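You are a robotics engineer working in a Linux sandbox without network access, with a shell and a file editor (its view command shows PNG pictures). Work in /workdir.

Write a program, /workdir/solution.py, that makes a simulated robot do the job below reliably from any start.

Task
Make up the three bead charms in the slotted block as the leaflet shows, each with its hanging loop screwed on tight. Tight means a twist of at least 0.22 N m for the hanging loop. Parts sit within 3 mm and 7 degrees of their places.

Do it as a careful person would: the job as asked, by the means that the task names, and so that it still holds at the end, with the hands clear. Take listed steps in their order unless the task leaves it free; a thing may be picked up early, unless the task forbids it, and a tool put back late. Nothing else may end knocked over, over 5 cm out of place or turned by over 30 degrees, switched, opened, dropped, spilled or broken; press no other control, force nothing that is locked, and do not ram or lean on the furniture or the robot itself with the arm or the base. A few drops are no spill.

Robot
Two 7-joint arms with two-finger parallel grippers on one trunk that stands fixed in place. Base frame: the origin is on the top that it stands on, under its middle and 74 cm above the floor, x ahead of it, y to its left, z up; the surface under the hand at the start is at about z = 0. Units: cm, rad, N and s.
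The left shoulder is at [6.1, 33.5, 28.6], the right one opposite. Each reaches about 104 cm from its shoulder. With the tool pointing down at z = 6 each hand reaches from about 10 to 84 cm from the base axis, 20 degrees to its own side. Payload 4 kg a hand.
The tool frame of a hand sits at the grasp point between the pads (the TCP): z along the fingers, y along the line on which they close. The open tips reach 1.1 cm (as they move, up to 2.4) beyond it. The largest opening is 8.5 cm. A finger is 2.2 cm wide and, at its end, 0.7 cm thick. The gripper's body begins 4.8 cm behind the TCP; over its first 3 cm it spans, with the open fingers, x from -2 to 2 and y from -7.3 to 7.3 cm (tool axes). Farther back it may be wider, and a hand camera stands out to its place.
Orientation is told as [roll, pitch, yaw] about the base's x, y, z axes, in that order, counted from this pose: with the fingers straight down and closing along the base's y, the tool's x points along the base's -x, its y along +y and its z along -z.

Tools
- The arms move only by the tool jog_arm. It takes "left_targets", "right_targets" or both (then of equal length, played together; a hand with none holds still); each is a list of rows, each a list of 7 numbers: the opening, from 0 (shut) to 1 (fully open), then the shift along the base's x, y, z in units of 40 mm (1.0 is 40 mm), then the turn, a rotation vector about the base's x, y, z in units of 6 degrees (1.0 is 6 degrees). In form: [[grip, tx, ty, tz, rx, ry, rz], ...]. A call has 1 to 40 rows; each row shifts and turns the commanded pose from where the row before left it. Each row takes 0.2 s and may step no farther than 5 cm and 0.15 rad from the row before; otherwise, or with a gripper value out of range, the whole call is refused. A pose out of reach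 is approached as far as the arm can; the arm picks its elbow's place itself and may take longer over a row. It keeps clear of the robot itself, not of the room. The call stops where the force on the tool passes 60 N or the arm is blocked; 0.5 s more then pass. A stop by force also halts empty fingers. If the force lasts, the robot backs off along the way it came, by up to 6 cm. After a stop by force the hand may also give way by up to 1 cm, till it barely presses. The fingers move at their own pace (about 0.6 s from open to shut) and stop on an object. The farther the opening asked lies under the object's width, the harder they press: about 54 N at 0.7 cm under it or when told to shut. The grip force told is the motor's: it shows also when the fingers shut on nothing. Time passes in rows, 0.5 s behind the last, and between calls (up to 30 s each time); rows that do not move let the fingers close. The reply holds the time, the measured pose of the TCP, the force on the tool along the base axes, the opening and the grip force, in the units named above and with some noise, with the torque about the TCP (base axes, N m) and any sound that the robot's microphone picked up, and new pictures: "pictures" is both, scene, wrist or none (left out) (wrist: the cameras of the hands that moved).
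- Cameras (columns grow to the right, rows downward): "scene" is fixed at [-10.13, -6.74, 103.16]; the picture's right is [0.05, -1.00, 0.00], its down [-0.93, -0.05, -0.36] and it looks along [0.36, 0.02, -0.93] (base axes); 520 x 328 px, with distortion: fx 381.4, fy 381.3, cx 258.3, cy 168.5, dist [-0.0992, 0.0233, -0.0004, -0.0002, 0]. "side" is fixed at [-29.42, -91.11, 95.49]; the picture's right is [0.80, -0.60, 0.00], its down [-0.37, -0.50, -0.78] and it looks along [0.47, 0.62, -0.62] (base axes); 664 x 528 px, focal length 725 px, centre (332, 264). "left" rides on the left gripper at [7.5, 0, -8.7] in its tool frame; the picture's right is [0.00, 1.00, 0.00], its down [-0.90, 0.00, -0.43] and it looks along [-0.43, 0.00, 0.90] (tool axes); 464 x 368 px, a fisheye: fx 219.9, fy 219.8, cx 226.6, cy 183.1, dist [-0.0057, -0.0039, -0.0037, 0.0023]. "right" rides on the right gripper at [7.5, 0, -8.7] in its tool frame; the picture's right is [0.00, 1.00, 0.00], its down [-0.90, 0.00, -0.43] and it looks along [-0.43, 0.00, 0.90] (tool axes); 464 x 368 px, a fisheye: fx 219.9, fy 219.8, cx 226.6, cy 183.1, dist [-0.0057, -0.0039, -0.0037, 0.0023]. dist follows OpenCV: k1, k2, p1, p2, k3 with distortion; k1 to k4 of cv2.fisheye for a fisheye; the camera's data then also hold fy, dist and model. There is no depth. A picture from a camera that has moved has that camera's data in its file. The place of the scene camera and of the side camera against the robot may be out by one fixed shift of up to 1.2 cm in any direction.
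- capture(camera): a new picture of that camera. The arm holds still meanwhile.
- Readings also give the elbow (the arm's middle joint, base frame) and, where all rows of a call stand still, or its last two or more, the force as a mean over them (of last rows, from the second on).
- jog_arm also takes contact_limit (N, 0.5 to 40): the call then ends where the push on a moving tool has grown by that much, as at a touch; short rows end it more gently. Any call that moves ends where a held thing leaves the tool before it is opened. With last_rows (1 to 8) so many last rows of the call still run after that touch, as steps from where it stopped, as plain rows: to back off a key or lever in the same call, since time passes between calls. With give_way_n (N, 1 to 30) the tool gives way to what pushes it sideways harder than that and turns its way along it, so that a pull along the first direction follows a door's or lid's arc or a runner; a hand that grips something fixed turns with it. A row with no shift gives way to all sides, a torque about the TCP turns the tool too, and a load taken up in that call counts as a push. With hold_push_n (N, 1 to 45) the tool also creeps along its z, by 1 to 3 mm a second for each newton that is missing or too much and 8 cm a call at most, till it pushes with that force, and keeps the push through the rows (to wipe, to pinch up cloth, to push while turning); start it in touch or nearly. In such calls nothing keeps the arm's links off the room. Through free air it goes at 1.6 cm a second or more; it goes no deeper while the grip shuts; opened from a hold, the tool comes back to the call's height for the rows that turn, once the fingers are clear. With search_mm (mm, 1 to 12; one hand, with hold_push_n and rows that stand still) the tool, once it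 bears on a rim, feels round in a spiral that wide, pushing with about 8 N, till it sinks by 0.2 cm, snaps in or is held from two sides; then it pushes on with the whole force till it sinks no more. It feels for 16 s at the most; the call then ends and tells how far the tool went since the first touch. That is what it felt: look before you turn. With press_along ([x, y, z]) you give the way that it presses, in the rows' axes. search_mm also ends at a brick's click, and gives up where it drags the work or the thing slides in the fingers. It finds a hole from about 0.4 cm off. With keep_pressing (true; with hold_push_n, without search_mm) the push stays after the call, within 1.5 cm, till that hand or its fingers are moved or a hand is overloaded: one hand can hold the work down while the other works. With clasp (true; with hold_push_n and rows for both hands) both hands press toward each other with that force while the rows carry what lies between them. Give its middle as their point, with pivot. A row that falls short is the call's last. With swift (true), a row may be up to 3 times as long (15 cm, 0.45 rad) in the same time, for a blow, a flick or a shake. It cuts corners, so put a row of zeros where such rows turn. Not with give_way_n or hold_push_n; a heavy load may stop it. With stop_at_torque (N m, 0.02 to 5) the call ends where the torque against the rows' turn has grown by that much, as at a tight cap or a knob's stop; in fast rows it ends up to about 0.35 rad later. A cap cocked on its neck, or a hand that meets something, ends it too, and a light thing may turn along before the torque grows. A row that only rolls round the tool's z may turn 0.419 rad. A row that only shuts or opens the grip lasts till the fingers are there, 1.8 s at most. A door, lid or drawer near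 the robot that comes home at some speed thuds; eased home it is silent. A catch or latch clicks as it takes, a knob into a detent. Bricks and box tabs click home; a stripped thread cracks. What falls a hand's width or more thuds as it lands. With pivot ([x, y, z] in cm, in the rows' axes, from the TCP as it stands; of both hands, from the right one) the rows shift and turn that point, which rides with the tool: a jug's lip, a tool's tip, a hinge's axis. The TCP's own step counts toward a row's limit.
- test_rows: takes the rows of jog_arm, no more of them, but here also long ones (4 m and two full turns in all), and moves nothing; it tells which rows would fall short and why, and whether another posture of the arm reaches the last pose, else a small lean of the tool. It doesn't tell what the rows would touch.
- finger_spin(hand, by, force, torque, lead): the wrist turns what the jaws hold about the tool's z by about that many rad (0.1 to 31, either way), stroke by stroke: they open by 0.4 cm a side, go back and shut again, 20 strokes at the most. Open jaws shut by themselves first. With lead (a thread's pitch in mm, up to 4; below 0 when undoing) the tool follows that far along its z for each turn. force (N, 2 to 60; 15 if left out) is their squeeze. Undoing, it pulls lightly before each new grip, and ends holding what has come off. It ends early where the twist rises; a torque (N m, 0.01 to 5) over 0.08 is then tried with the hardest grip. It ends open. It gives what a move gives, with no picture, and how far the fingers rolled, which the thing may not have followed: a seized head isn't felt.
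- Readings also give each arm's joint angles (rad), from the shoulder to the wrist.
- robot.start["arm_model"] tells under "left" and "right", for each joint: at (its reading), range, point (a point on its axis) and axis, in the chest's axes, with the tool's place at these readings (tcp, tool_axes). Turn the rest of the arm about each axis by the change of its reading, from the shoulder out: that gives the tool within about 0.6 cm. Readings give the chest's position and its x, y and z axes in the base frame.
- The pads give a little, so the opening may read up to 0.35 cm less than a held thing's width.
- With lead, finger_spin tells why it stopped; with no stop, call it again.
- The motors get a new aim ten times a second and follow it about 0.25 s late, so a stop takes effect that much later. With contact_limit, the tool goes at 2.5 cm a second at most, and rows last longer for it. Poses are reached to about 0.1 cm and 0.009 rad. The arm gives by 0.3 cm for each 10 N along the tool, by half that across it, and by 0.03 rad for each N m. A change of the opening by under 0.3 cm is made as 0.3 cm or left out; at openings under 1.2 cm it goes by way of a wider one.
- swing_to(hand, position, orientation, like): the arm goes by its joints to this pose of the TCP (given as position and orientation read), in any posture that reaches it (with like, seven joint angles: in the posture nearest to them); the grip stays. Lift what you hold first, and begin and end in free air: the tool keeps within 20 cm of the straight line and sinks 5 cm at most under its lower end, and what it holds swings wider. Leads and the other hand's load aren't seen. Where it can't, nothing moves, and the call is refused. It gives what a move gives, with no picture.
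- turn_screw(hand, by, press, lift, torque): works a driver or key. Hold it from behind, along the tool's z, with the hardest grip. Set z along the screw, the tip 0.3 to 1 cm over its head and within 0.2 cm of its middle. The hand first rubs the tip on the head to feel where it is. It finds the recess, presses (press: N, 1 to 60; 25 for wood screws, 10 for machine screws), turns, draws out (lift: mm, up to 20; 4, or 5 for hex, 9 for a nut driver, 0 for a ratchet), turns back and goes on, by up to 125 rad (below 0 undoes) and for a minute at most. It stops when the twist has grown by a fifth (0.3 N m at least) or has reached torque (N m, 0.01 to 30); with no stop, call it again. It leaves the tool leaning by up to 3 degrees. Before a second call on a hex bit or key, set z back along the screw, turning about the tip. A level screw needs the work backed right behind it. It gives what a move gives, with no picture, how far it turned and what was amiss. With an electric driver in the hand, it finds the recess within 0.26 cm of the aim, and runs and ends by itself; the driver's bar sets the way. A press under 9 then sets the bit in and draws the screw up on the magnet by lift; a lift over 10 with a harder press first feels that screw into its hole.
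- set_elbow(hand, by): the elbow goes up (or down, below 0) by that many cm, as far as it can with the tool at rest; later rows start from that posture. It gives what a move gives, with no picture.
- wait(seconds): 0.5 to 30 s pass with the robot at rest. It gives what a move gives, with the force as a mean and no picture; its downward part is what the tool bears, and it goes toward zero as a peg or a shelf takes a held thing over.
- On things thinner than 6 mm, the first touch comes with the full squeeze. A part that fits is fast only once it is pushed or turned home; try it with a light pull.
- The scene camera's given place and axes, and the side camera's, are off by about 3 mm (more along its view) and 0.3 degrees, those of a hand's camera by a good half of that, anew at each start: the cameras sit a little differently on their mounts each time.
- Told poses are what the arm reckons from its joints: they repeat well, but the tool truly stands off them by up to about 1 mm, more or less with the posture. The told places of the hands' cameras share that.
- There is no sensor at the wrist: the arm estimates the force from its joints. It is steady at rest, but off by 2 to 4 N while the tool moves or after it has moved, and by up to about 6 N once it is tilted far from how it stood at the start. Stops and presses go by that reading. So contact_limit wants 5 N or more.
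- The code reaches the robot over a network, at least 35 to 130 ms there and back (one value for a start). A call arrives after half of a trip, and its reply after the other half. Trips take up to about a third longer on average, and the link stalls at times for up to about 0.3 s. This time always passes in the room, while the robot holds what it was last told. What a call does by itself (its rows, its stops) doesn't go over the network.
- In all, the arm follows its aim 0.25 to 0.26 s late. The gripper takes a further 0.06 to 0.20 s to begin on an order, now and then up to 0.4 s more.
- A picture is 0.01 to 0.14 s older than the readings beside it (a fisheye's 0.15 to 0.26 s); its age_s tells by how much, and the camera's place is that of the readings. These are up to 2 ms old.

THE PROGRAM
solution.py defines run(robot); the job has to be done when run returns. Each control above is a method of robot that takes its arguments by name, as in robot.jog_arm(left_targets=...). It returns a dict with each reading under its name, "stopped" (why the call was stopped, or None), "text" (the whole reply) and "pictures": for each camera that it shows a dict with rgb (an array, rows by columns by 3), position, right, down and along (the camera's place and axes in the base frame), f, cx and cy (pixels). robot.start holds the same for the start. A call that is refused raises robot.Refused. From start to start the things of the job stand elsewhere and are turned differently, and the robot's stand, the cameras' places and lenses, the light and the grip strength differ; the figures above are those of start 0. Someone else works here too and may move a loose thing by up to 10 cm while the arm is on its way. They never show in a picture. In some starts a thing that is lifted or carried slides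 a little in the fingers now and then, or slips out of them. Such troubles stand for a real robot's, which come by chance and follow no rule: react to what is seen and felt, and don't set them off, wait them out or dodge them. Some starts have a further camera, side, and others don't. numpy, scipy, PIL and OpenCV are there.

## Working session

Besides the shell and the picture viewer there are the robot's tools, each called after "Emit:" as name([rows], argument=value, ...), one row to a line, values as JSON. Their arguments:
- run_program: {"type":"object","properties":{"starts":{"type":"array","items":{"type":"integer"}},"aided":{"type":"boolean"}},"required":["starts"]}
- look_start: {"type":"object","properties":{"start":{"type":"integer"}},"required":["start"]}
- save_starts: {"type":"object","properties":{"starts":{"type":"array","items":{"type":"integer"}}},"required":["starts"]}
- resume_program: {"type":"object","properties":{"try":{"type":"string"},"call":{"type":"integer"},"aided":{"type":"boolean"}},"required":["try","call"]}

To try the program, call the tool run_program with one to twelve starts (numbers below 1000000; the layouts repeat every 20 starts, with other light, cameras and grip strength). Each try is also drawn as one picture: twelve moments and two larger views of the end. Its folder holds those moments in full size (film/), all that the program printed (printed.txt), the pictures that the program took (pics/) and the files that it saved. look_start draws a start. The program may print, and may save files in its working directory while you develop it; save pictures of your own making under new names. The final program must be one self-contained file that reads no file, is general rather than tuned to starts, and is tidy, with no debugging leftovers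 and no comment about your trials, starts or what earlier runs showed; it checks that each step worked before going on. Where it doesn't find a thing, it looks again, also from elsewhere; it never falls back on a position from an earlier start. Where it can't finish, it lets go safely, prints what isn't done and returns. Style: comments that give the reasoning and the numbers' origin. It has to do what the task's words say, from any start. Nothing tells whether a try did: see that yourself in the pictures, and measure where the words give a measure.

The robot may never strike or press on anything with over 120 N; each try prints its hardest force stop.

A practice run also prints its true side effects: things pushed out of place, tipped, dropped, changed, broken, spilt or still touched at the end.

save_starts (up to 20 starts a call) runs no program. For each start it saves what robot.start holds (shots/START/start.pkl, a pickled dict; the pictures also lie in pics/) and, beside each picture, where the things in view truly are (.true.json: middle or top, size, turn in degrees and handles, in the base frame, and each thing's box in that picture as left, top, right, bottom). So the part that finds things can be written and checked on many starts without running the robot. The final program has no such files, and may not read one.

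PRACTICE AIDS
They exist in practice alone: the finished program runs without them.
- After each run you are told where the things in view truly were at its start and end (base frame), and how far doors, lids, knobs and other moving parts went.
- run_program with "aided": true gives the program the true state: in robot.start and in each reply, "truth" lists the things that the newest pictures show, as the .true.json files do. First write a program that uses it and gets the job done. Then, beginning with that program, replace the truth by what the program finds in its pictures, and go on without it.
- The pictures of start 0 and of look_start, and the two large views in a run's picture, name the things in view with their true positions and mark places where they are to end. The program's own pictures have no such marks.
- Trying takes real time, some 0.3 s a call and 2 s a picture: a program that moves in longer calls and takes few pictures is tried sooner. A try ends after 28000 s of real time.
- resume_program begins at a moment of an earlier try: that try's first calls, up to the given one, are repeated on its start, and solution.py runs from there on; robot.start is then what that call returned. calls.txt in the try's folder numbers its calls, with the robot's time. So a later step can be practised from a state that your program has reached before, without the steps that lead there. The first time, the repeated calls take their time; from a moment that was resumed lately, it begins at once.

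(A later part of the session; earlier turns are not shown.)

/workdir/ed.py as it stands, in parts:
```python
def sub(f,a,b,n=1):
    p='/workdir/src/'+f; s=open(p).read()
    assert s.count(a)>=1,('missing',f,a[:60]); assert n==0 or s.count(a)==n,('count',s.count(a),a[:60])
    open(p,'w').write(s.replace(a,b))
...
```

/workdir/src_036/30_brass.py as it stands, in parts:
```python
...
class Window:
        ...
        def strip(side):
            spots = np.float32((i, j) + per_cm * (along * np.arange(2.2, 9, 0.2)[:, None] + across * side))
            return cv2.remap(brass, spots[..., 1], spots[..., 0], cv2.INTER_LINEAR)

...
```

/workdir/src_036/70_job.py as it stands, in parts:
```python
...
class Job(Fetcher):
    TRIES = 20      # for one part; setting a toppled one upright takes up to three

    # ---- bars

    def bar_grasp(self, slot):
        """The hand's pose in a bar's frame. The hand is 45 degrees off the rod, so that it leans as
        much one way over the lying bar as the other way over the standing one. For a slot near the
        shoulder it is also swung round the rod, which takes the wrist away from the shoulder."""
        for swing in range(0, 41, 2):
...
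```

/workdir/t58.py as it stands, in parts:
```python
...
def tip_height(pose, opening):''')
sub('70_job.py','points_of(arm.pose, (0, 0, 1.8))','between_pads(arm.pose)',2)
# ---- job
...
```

Emit:
run_program(starts=[205,202,208,210], aided=true)

```text
start 205: the program ran to its end; ended at 1000 s after 515 calls; force stops 0; side effects: charm loop is still touched; picture: runs/045_start205/film.png
truly, at the start (base frame, cm): charm bar middle [32.9, 32.8, 2.2], turned -99.0 degrees; dark wooden bead middle [27.1, -21.7, 1.2], turned 163.0 degrees; confetti bead middle [21.4, -17.2, 1.8], turned -177.0 degrees; spacer disc middle [32.8, -26.3, 1.0], turned -157.0 degrees; confetti bead middle [22.1, -31.6, 1.8], turned -137.0 degrees; charm bar middle [32.0, 27.1, 2.2], turned -99.0 degrees; dark wooden bead middle [21.0, -43.9, 0.7], turned 21.0 degrees; confetti bead middle [32.6, -21.5, 1.8], turned -127.0 degrees; spacer disc middle [26.9, -17.0, 1.0], turned -107.0 degrees; confetti bead middle [27.6, -31.3, 1.8], turned -87.0 degrees; charm bar middle [31.0, 21.3, 2.2], turned -99.0 degrees; dark wooden bead middle [33.1, -31.1, 1.2], turned -97.0 degrees; confetti bead middle [27.3, -26.5, 1.8], turned -77.0 degrees; spacer disc middle [21.6, -22.0, 1.0], turned -57.0 degrees; confetti bead middle [32.4, -16.7, 1.8], turned -37.0 degrees; hanging loop middle [24.4, 34.2, 1.9], turned -74.0 degrees
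truly, at the end (base frame, cm): charm bar middle [32.9, 32.8, 2.2], turned -99.0 degrees; dark wooden bead middle [27.1, -21.7, 1.2], turned 163.0 degrees; confetti bead middle [21.4, -17.2, 1.8], turned -177.0 degrees; spacer disc middle [32.8, -26.3, 1.0], turned -157.0 degrees; confetti bead middle [22.1, -31.6, 1.8], turned -137.0 degrees; charm bar middle [32.0, 27.1, 2.2], turned -99.0 degrees; dark wooden bead middle [21.0, -43.9, 0.7], turned 21.0 degrees; confetti bead middle [32.6, -21.5, 1.8], turned -127.0 degrees; spacer disc middle [26.9, -17.0, 1.0], turned -107.0 degrees; confetti bead middle [27.6, -31.3, 1.8], turned -87.0 degrees; charm bar middle [31.0, 21.3, 2.2], turned -99.0 degrees; dark wooden bead middle [33.1, -31.1, 1.2], turned -97.0 degrees; confetti bead middle [27.3, -26.5, 1.8], turned -77.0 degrees; spacer disc middle [21.6, -22.0, 1.0], turned -57.0 degrees; confetti bead middle [32.4, -16.7, 1.8], turned -37.0 degrees; hanging loop middle [24.4, 34.2, 1.9], turned -74.0 degrees
[0, 2, 1, 1, 0, 0, 2] 1
                                  ^^^^^^^^^^^^^^^^^^^^^^^^^^^^^^^^^^^^^^^^^^^^^^^^^^^
  File "solution.py", line 1778, in take
    if NOW[0]>LIMIT[0]: LIMIT[0]=1e9; raise RuntimeError('dev time cap')
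                                      ^^^^^^^^^^^^^^^^^^^^^^^^^^^^^^^^^^
RuntimeError: dev time cap

sim 1000.4 real 1099 views 60 10 ['208s Setback loop1: it has to be put down upright and within reach', '274s Setback loop1: it has to be put down upright and within reach', '391s Setback loop1: it has to be put down upright and within reach', '531s Setback loop1: it has to be put down upright and within reach', '781s Setback loop1: it has to be put down upright and within reach']

start 202: the program ran to its end; ended at 1000 s after 481 calls; force stops 0; side effects: none; picture: runs/045_start202/film.png
truly, at the start (base frame, cm): charm bar middle [39.6, 30.9, 2.2], turned -90.0 degrees; dark wooden bead middle [36.7, -22.6, 1.2], turned 160.0 degrees; confetti bead middle [31.2, -17.8, 1.8], turned -180.0 degrees; spacer disc middle [42.2, -27.4, 1.0], turned -160.0 degrees; confetti bead middle [31.2, -32.2, 1.8], turned -140.0 degrees; charm bar middle [39.6, 25.1, 2.2], turned -90.0 degrees; dark wooden bead middle [32.9, -26.3, 1.2], turned 16.0 degrees; confetti bead middle [42.2, -22.6, 1.8], turned -130.0 degrees; spacer disc middle [36.7, -17.8, 1.0], turned -110.0 degrees; confetti bead middle [36.7, -32.2, 1.8], turned -90.0 degrees; charm bar middle [39.6, 19.2, 2.2], turned -90.0 degrees; dark wooden bead middle [42.2, -32.2, 1.2], turned -100.0 degrees; confetti bead middle [36.7, -27.4, 1.8], turned -80.0 degrees; spacer disc middle [31.2, -22.6, 1.0], turned -60.0 degrees; confetti bead middle [42.2, -17.8, 1.8], turned -40.0 degrees; hanging loop middle [30.9, 30.9, 1.9], turned -65.0 degrees
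truly, at the end (base frame, cm): charm bar middle [39.6, 30.9, 2.2], turned -90.0 degrees; dark wooden bead middle [36.7, -22.6, 1.2], turned 160.0 degrees; confetti bead middle [31.2, -17.8, 1.8], turned -180.0 degrees; spacer disc middle [42.2, -27.4, 1.0], turned -160.0 degrees; confetti bead middle [31.2, -32.2, 1.8], turned -140.0 degrees; charm bar middle [39.6, 25.1, 2.2], turned -90.0 degrees; dark wooden bead middle [32.9, -26.3, 1.2], turned 16.0 degrees; confetti bead middle [42.2, -22.6, 1.8], turned -130.0 degrees; spacer disc middle [36.7, -17.8, 1.0], turned -110.0 degrees; confetti bead middle [36.7, -32.2, 1.8], turned -90.0 degrees; charm bar middle [39.6, 19.2, 2.2], turned -90.0 degrees; dark wooden bead middle [42.2, -32.2, 1.2], turned -100.0 degrees; confetti bead middle [36.7, -27.4, 1.8], turned -80.0 degrees; spacer disc middle [31.2, -22.6, 1.0], turned -60.0 degrees; confetti bead middle [42.2, -17.8, 1.8], turned -40.0 degrees; hanging loop middle [30.9, 30.9, 1.9], turned -65.0 degrees
[0, 1, 2, 1, 1, 1] 1
(self.robot.jog_arm(**{self.side + '_targets': targets}, pictures='none', **options))
  File "solution.py", line 1778, in take
    if NOW[0]>LIMIT[0]: LIMIT[0]=1e9; raise RuntimeError('dev time cap')
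                                      ^^^^^^^^^^^^^^^^^^^^^^^^^^^^^^^^^^
RuntimeError: dev time cap

sim 1000.1 real 1099 views 58 7 ['185s Setback loop1: it has to be put down upright and within reach', '328s Setback loop1: it has to be put down upright and within reach', '396s Setback loop1: it has to be put down upright and within reach', '541s Setback loop1: it has to be put down upright and within reach', '667s Setback loop1: it has to be put down upright and within reach']

start 208: the program ran to its end; ended at 1001 s after 475 calls; force stops 0; side effects: none; picture: runs/045_start208/film.png
truly, at the start (base frame, cm): charm bar middle [29.7, 40.6, 2.2], turned -91.0 degrees; dark wooden bead middle [27.6, -12.5, 1.2], turned 148.0 degrees; confetti bead middle [23.2, -6.6, 1.8], turned 168.0 degrees; spacer disc middle [31.9, -18.4, 1.0], turned -172.0 degrees; confetti bead middle [20.2, -20.7, 1.8], turned -152.0 degrees; charm bar middle [29.6, 34.8, 2.2], turned -91.0 degrees; dark wooden bead middle [21.2, -26.7, 0.7], turned 131.0 degrees; confetti bead middle [33.0, -13.7, 1.8], turned -142.0 degrees; spacer disc middle [28.6, -7.8, 1.0], turned -122.0 degrees; confetti bead middle [25.5, -21.9, 1.8], turned -102.0 degrees; charm bar middle [29.5, 28.9, 2.2], turned -91.0 degrees; dark wooden bead middle [30.9, -23.0, 1.2], turned -112.0 degrees; confetti bead middle [26.6, -17.2, 1.8], turned -92.0 degrees; spacer disc middle [22.2, -11.3, 1.0], turned -72.0 degrees; confetti bead middle [34.0, -9.0, 1.8], turned -52.0 degrees; hanging loop middle [21.0, 40.7, 1.9], turned -66.0 degrees
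truly, at the end (base frame, cm): charm bar middle [29.7, 40.6, 2.2], turned -91.0 degrees; dark wooden bead middle [27.6, -12.5, 1.2], turned 148.0 degrees; confetti bead middle [23.2, -6.6, 1.8], turned 168.0 degrees; spacer disc middle [31.9, -18.4, 1.0], turned -172.0 degrees; confetti bead middle [20.2, -20.7, 1.8], turned -152.0 degrees; charm bar middle [29.6, 34.8, 2.2], turned -91.0 degrees; dark wooden bead middle [21.2, -26.7, 0.7], turned 131.0 degrees; confetti bead middle [33.0, -13.7, 1.8], turned -142.0 degrees; spacer disc middle [28.6, -7.8, 1.0], turned -122.0 degrees; confetti bead middle [25.5, -21.9, 1.8], turned -102.0 degrees; charm bar middle [29.5, 28.9, 2.2], turned -91.0 degrees; dark wooden bead middle [30.9, -23.0, 1.2], turned -112.0 degrees; confetti bead middle [26.6, -17.2, 1.8], turned -92.0 degrees; spacer disc middle [22.2, -11.3, 1.0], turned -72.0 degrees; confetti bead middle [34.0, -9.0, 1.8], turned -52.0 degrees; hanging loop middle [21.0, 40.7, 1.9], turned -66.0 degrees
[0, 1, 3, 1, 1] 1
(self.robot.jog_arm(**{self.side + '_targets': targets}, pictures='none', **options))
  File "solution.py", line 1778, in take
    if NOW[0]>LIMIT[0]: LIMIT[0]=1e9; raise RuntimeError('dev time cap')
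                                      ^^^^^^^^^^^^^^^^^^^^^^^^^^^^^^^^^^
RuntimeError: dev time cap

sim 1001.1 real 1029 views 52 18 ['241s Setback loop1: it has to be put down upright and within reach', 'swing refused', 'swing refused', '387s Setback loop1: it has to be put down upright and within reach', 'swing refused']

start 210: the program ran to its end; ended at 1002 s after 524 calls; force stops 0; side effects: charm loop is still touched; picture: runs/045_start210/film.png
truly, at the start (base frame, cm): charm bar middle [35.4, 22.1, 2.2], turned -88.0 degrees; dark wooden bead middle [31.7, -32.6, 1.2], turned 160.0 degrees; confetti bead middle [26.2, -27.8, 1.8], turned -180.0 degrees; spacer disc middle [37.2, -37.4, 1.0], turned -160.0 degrees; confetti bead middle [26.2, -42.2, 1.8], turned -140.0 degrees; charm bar middle [35.5, 16.2, 2.2], turned -88.0 degrees; dark wooden bead middle [26.2, -37.4, 1.2], turned -150.0 degrees; confetti bead middle [37.2, -32.6, 1.8], turned -130.0 degrees; spacer disc middle [31.7, -27.8, 1.0], turned -110.0 degrees; confetti bead middle [31.7, -42.2, 1.8], turned -90.0 degrees; charm bar middle [35.7, 10.4, 2.2], turned -88.0 degrees; dark wooden bead middle [37.2, -42.2, 1.2], turned -100.0 degrees; confetti bead middle [31.7, -37.4, 1.8], turned -80.0 degrees; spacer disc middle [26.2, -32.6, 1.0], turned -60.0 degrees; confetti bead middle [37.2, -27.8, 1.8], turned -40.0 degrees; hanging loop middle [26.7, 21.8, 1.9], turned -63.0 degrees
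truly, at the end (base frame, cm): charm bar middle [35.4, 22.1, 2.2], turned -88.0 degrees; dark wooden bead middle [31.7, -32.6, 1.2], turned 160.0 degrees; confetti bead middle [26.2, -27.8, 1.8], turned -180.0 degrees; spacer disc middle [37.2, -37.4, 1.0], turned -160.0 degrees; confetti bead middle [26.2, -42.2, 1.8], turned -140.0 degrees; charm bar middle [35.5, 16.2, 2.2], turned -88.0 degrees; dark wooden bead middle [26.2, -37.4, 1.2], turned -150.0 degrees; confetti bead middle [37.2, -32.6, 1.8], turned -130.0 degrees; spacer disc middle [31.7, -27.8, 1.0], turned -110.0 degrees; confetti bead middle [31.7, -42.2, 1.8], turned -90.0 degrees; charm bar middle [35.7, 10.4, 2.2], turned -88.0 degrees; dark wooden bead middle [37.2, -42.2, 1.2], turned -100.0 degrees; confetti bead middle [31.7, -37.4, 1.8], turned -80.0 degrees; spacer disc middle [26.2, -32.6, 1.0], turned -60.0 degrees; confetti bead middle [37.2, -27.8, 1.8], turned -40.0 degrees; hanging loop middle [26.7, 21.8, 1.9], turned -63.0 degrees
[0, 1, 2, 2, 1, 1, 1] 1
(self.robot.jog_arm(**{self.side + '_targets': targets}, pictures='none', **options))
  File "solution.py", line 1778, in take
    if NOW[0]>LIMIT[0]: LIMIT[0]=1e9; raise RuntimeError('dev time cap')
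                                      ^^^^^^^^^^^^^^^^^^^^^^^^^^^^^^^^^^
RuntimeError: dev time cap

sim 1002.0 real 1144 views 62 8 ['179s Setback loop1: it has to be put down upright and within reach', '310s Setback loop1: it has to be put down upright and within reach', '376s Setback loop1: it has to be put down upright and within reach', '496s Setback loop1: it has to be put down upright and within reach', '559s Setback loop1: it has to be put down upright and within reach']
```

```bash
cd /workdir && for s in 205 202 208 210; do echo == $s; grep -e 'found loop' -e '\] grip' -e 'LG down' -e 'LG up' runs/045_start$s/log.txt | python3 -c "
import sys,re
o=''
for l in sys.stdin:
    if 'found loop' in l: o='at '+re.search(r'<(\[.*?\])',l)[1]+' t0 '+re.search(r'tilt (\d+)',l)[1]
    elif 'grip' in l: o+=' grip '+re.search(r'array\((\[.*?\])',l)[1]
    elif 'down' in l: o+=' | '+l.split('LG down')[1].strip()[:120]
    else: print(o,'->',re.search(r'tilt (\d+)',l)[1])
"; done; grep -B1 -A3 REFUSED runs/045_start208/log.txt | cut -c1-260 | head -16
```

```text
== 205
at [16.29  4.8   0.71] t0 0 grip [-48.,  -9.,   0.] | [24.4, 34.2, 1.9] tilt 0 yaw -74.0 local [-16.64 -30.27   0.9 ] [135.  -0.   0.] tip 0.44 -> 0
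at [14.87  0.66  0.61] t0 0 grip [138., -21.,   0.] | [24.4, 34.2, 1.9] tilt 0 yaw -74.0 local [ 5.78 33.46  8.47] [-30.  54.  -0.] tip 0.02 -> 0
at [19.14  6.05  0.7 ] t0 0 grip [173., -21.,   0.] | [24.4, 34.2, 1.9] tilt 0 yaw -74.0 local [ 5.63 33.47  8.7 ] [-30.  54.   1.] tip 0.01 -> 0
at [19.87  8.5   0.73] t0 0 grip [145., -18.,   0.] | [24.4, 34.2, 1.9] tilt 0 yaw -74.0 local [ -7.91 -33.45   0.86] [150.   0.   0.] tip 0.45 -> 0
at [18.54  0.9   0.71] t0 0 grip [-91., -15.,   0.] | [24.4, 34.2, 1.9] tilt 0 yaw -74.0 local [-23.88 -16.06   1.32] [105.  -0.  -0.] tip 0.73 -> 0
at [14.57  6.65  0.81] t0 0 grip [105., -21.,   0.] | [24.4, 34.2, 1.9] tilt 0 yaw -74.0 local [-13.46  12.71 -20.02] [45. 57.  0.] tip -0.00 -> 0
== 202
at [24.12  4.    0.74] t0 0 grip [131., -21.,   0.] | [30.9, 30.9, 1.9] tilt 0 yaw -65.0 local [-0.2  24.32  0.48] [75. 57.  0.] tip 0.03 -> 0
at [27.7   3.7   0.86] t0 0 grip [-70., -15.,  -0.] | [30.9, 30.9, 1.9] tilt 0 yaw -65.0 local [-22.9  -20.21   1.3 ] [120.  -0.   0.] tip 0.80 -> 0
at [24.76  0.81  0.74] t0 0 grip [119., -21.,   0.] | [30.9, 30.9, 1.9] tilt 0 yaw -65.0 local [-0.24 24.33  0.52] [76. 57.  1.] tip 0.03 -> 0
at [29.59  9.52  0.84] t0 0 grip [ -1., -21.,   0.] | [30.9, 30.9, 1.9] tilt 0 yaw -65.0 local [-0.21 24.34  0.36] [75. 57.  0.] tip 0.02 -> 0
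at [26.07  0.34  0.7 ] t0 0 grip [135., -21.,   0.] | [30.9, 30.9, 1.9] tilt 0 yaw -65.0 local [-0.18 24.37  0.44] [75. 57.  0.] tip 0.03 -> 0
at [27.34  6.14  0.72] t0 0 grip [126., -21.,   0.] | [30.9, 30.9, 1.9] tilt 0 yaw -65.0 local [-0.29 24.37  0.38] [75. 54.  0.] tip 0.04 -> 0
at [25.25  3.28  0.86] t0 0 grip [152., -21.,   0.] | [30.9, 30.9, 1.9] tilt 0 yaw -65.0 local [-0.27 24.31  0.33] [76. 57.  0.] tip 0.03 -> 0
== 208
at [13.85 12.21  0.49] t0 0 grip [ 82., -21.,  -0.] | [21.0, 40.7, 1.9] tilt 0 yaw -66.0 local [-16.21  22.45 -23.99] [45. 57.  0.] tip 0.10 -> 0
at [16.58 14.67  0.78] t0 0 grip [136., -21.,   0.] | [21.0, 40.7, 1.9] tilt 0 yaw -66.0 local [-16.34  22.4  -24.17] [45. 57. -0.] tip 0.12 -> 0
at [15.02  5.36  0.64] t0 0 grip [-151.,  -21.,    0.] | [21.0, 40.7, 1.9] tilt 0 yaw -66.0 local [-17.76  22.58 -22.97] [45. 54.  1.] tip 0.36 -> 0
at [18.45 17.29  0.62] t0 0 grip [123., -21.,   0.] | [21.0, 40.7, 1.9] tilt 0 yaw -66.0 local [-17.56  22.44 -23.27] [45. 54.  0.] tip 0.12 -> 0
at [16.08 12.39  0.91] t0 0 grip [146., -21.,   0.] | [21.0, 40.7, 1.9] tilt 0 yaw -66.0 local [-17.52  22.53 -23.26] [45. 54. -0.] tip 0.12 -> 0
== 210
at [22.7  -1.53  0.85] t0 0 grip [ 87., -21.,   0.] | [26.7, 21.8, 1.9] tilt 0 yaw -63.0 local [-15.99  -0.93 -23.89] [165.  57.   0.] tip 0.03 -> 0
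at [20.88 -5.58  0.82] t0 0 grip [-83., -18.,   0.] | [26.7, 21.8, 1.9] tilt 0 yaw -63.0 local [-18.29 -12.14   1.27] [105.   0.  -0.] tip 0.77 -> 0
at [19.57  0.82  0.87] t0 0 grip [103., -21.,  -0.] | [26.7, 21.8, 1.9] tilt 0 yaw -63.0 local [-15.93  -0.93 -23.92] [165.  57.   0.] tip 0.02 -> 0
at [24.4  -5.19  0.92] t0 0 grip [-39., -21.,  -0.] | [26.7, 21.8, 1.9] tilt 0 yaw -63.0 local [-14.62 -16.43   1.25] [120.   0.   0.] tip 0.77 -> 0
at [20.06  0.79  0.75] t0 0 grip [123., -21.,   0.] | [26.7, 21.8, 1.9] tilt 0 yaw -63.0 local [-17.3   -0.85 -23.06] [165.  54.   0.] tip 0.04 -> 0
at [23.25 -5.77  0.92] t0 0 grip [121., -21.,   0.] | [26.7, 21.8, 1.9] tilt 0 yaw -63.0 local [-17.24  -0.83 -23.03] [165.  54.  -0.] tip 0.03 -> 0
at [23.88 -4.92  0.83] t0 0 grip [-43., -21.,   0.] | [26.7, 21.8, 1.9] tilt 0 yaw -63.0 local [-15.93  -0.95 -23.92] [165.  57.   0.] tip 0.02 -> 0
at [22.   -8.17  0.91] t0 0 grip [106., -21.,   0.] | [26.7, 21.8, 1.9] tilt 0 yaw -63.0 local [-15.92  -0.98 -23.93] [165.  57.   0.] tip 0.03 -> 0
[253s v16] free spot [15.  3.  0.]
[256s v16]    SWING REFUSED [16.4  4.4 20. ] [ 0. 57. 45.] it found no way there; nothing moved
[256s v16]    swung l [13.03 10.34 20.03] [105.  -0.  -0.] q[ 69  -1  -4 130   0  51   2] F[-1.3 -0.4 -1. ] o1.36
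[257s v16]    swung l [14.31  6.23 20.03] [107.   0.   0.] q[ 69   5  -4 124   0  52   0] F[-0.1 -0.8 -1. ] o1.36
[258s v16]    swung l [15.49  6.63 19.99] [110.   0.   0.] q[ 67   5  -3 124   0  51   0] F[ 0.1 -0.4 -0.5] o1.36
[258s v16]    SWING REFUSED [16.4  4.4 20. ] [ 0. 57. 45.] it found no way there; nothing moved
[258s v16]    swung l [15.49  6.63 19.99] [110.   0.   0.] q[ 67   5  -3 124   0  51   0] F[ 0.1 -0.4 -0.5] o1.36
[268s v16] LG above [21.0, 40.7, 1.9] tilt 0 yaw -66.0 local [-19.4   22.41 -21.96]
[273s v16]    ! _let_go/feel/send l [16.4   4.34  2.32] [45. 57.  0.] q[-10  70 -40 130 -32  20 151] F[-0.3 -1.2  0.5] o1.36 stopped in row 22 (left hand): CONTACT
--
[399s v23] free spot [15.  3.  0.]
[401s v23]    SWING REFUSED [16.3  4.3 20. ] [ 0. 57. 45.] it found no way there; nothing moved
[401s v23]    swung l [12.97 10.36 19.99] [105.   0.   0.] q[ 59  -1 -13 130   0  51   3] F[-0.9 -0.1  0.1] o1.4
[403s v23]    swung l [14.2   6.24 20.01] [107.  -0.   0.] q[ 73   5   1 124   0  52   1] F[0.7 0.4 0.2] o1.4
[404s v23]    swung l [15.48  6.67 19.99] [110.  -0.   0.] q[ 72   5   2 124   0  52   1] F[ 0.4 -1.3  0.1] o1.4
[404s v23]    SWING REFUSED [16.3  4.3 20. ] [ 0. 57. 45.] it found no way there; nothing movedTraceback (most recent call last):
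  File "<string>", line 8, in <module>
    else: print(o,'->',re.search(r'tilt (\d+)',l)[1])
                       ~~~~~~~~~~~~~~~~~~~~~~~~~~^^^
TypeError: 'NoneType' object is not subscriptable
```

```bash
cd /workdir && python3 - <<'E'
from ed import *
sub('70_job.py','TRIES = 20      # for one part; setting a toppled one upright takes up to three','TRIES = 30      # for one part; one that is being set upright may well fall over again')
E
./mk.sh final; awk 'length>120' solution.py; python3 -m pyflakes solution.py 2>&1 | head; diff <(cat src_036/[0-8]*.py) solution.py; cp solution.py sol_046.py; md5sum solution.py
```

```text
python3.13: No module named pyflakes
25a26,27
> MAT_X, MAT_Y = 8, (16.5, 34.5)      # a tray's mat spans at least this, on either side of the block
> MAT_TINT, WOOD_TINT = -0.125, 0.55  # the log of red over blue in white light; for the table, the most that it gets
592,593c594,595
<     # A spacer is white on any ground. A dark bead is browner than the mat, and has less green
<     # in its brown than the table, the rails and the brass have; shadows change neither.
---
>     # A spacer is white on any ground. A dark bead is browner than the mat, and has less green in its brown
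>     # than the table, the rails and the brass have. Glare washes that out, so its being darker counts too.
598,600c600,604
<     brown = (tint > 0.08) & (tint < 0.6) & (ruddy > 0.025)
<     small = tops(stands_out(blue, SPACER) * (np.abs(tint) < 0.25), 0.16, 'spacer')
<     on_mat, on_wood = stands_out(red - blue, DARK) / 0.15, (ruddy - around[4:7].mean(0)) / 0.022
---
>     brown = (tint > 0.08) & (tint < 0.6) & (ruddy > 0.02)
>     small = tops(stands_out(blue, SPACER) * (np.abs(tint - 0.05) < 0.27), 0.16, 'spacer')
>     on_mat = stands_out(red - blue, DARK) / 0.15
>     darker = cv2.dilate(stands_out(-green, DARK), np.ones((11, 11)))    # spread, lest a shadow shift the top
>     on_wood = (ruddy - around[4:7].mean(0)) / 0.028 + darker / 0.55
1012a1017
>         self.rebalance(view, point)
1014a1020,1030
>     def rebalance(self, view, point):
>         """Sunlight is up to a quarter redder than shade, so the ground about a point is a better grey card
>         than the labels. The table is only believed where it is too red, as glare makes it greyer."""
>         cells = sheet(level(*point[:2], TRAY_FLOOR), 6, 6, 3)
>         x, y, _ = cv2.split(np.abs(cells - self.block.at))
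>         red, _, blue = cv2.split(np.log(view.sample(cv2.blur(view.rgb, (3, 3)), cells) + 1))
>         tint, seen = red - blue, view.sample(view.clear, cells)
>         mat = (seen > 0.99) & (x < MAT_X) & (MAT_Y[0] < y) & (y < MAT_Y[1]) & (np.abs(tint - MAT_TINT) < 0.33)
>         excess = np.median(tint[mat]) - MAT_TINT if mat.mean() > 0.15 else max(0, np.median(tint * seen) - WOOD_TINT)
>         view.rgb *= np.exp(excess * np.float32([-0.45, -0.1, 0.55]))
> 
1176,1177c1192,1194
<         """Looks over the table twice; the second time from nearer, and again at places where grips have missed."""
<         for height, misses in ((24, 3), (18, 6)):
---
>         """Looks over the table twice; the second time from nearer, and also at places where grips have
>         missed and at faint sightings of small beads, which are mostly the edges of other things."""
>         for height, misses, faintest in ((24, 3, 1.6), (18, 6, 1.0)):
1188c1205
<                         found = self.examine(name, wide, guess)
---
>                         found = self.examine(name, wide, guess, faintest)
1193c1210
<     def examine(self, name, wide, guess):
---
>     def examine(self, name, wide, guess, faintest):
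1200c1217
<         return self.examine_bead(arm, name, guess)
---
>         return self.examine_bead(arm, name, guess, faintest)
1223c1240
<     def examine_bead(self, arm, name, guess):
---
>     def examine_bead(self, arm, name, guess, faintest):
1225c1242,1243
<         seen = [seen.at for seen in spot_beads(view, guess.at, 2.5) if seen.name == name] if view else []
---
>         sightings = spot_beads(view, guess.at, 2.5) if view else []
>         seen = [seen.at for seen in sightings if seen.name == name and (bead is BIG or seen.strength > faintest)]
1229c1247
<         rough = level(*seen[0][:2], 0.3 + bead.height / 2)
---
>         rough = level(*seen[0][:2], 0.3 + max(bead.height / 2, SPACER.height))      # a disc's outline is its top's
1231,1232d1248
<         if name == 'spacer' and roundness < 0.15:       # a label's corner or a light strip has gaps in its outline
<             return None
1239a1256,1257
>         if name == 'spacer' and roundness < (0.08 if upright else 0.15):
>             return None     # a label's corner or a light strip has gaps in its outline
1499c1517
<     TRIES = 20      # for one part; setting a toppled one upright takes up to three
---
>     TRIES = 30      # for one part; one that is being set upright may well fall over again
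9e552bfe4c09a16432ca3546920857dc  solution.py
```

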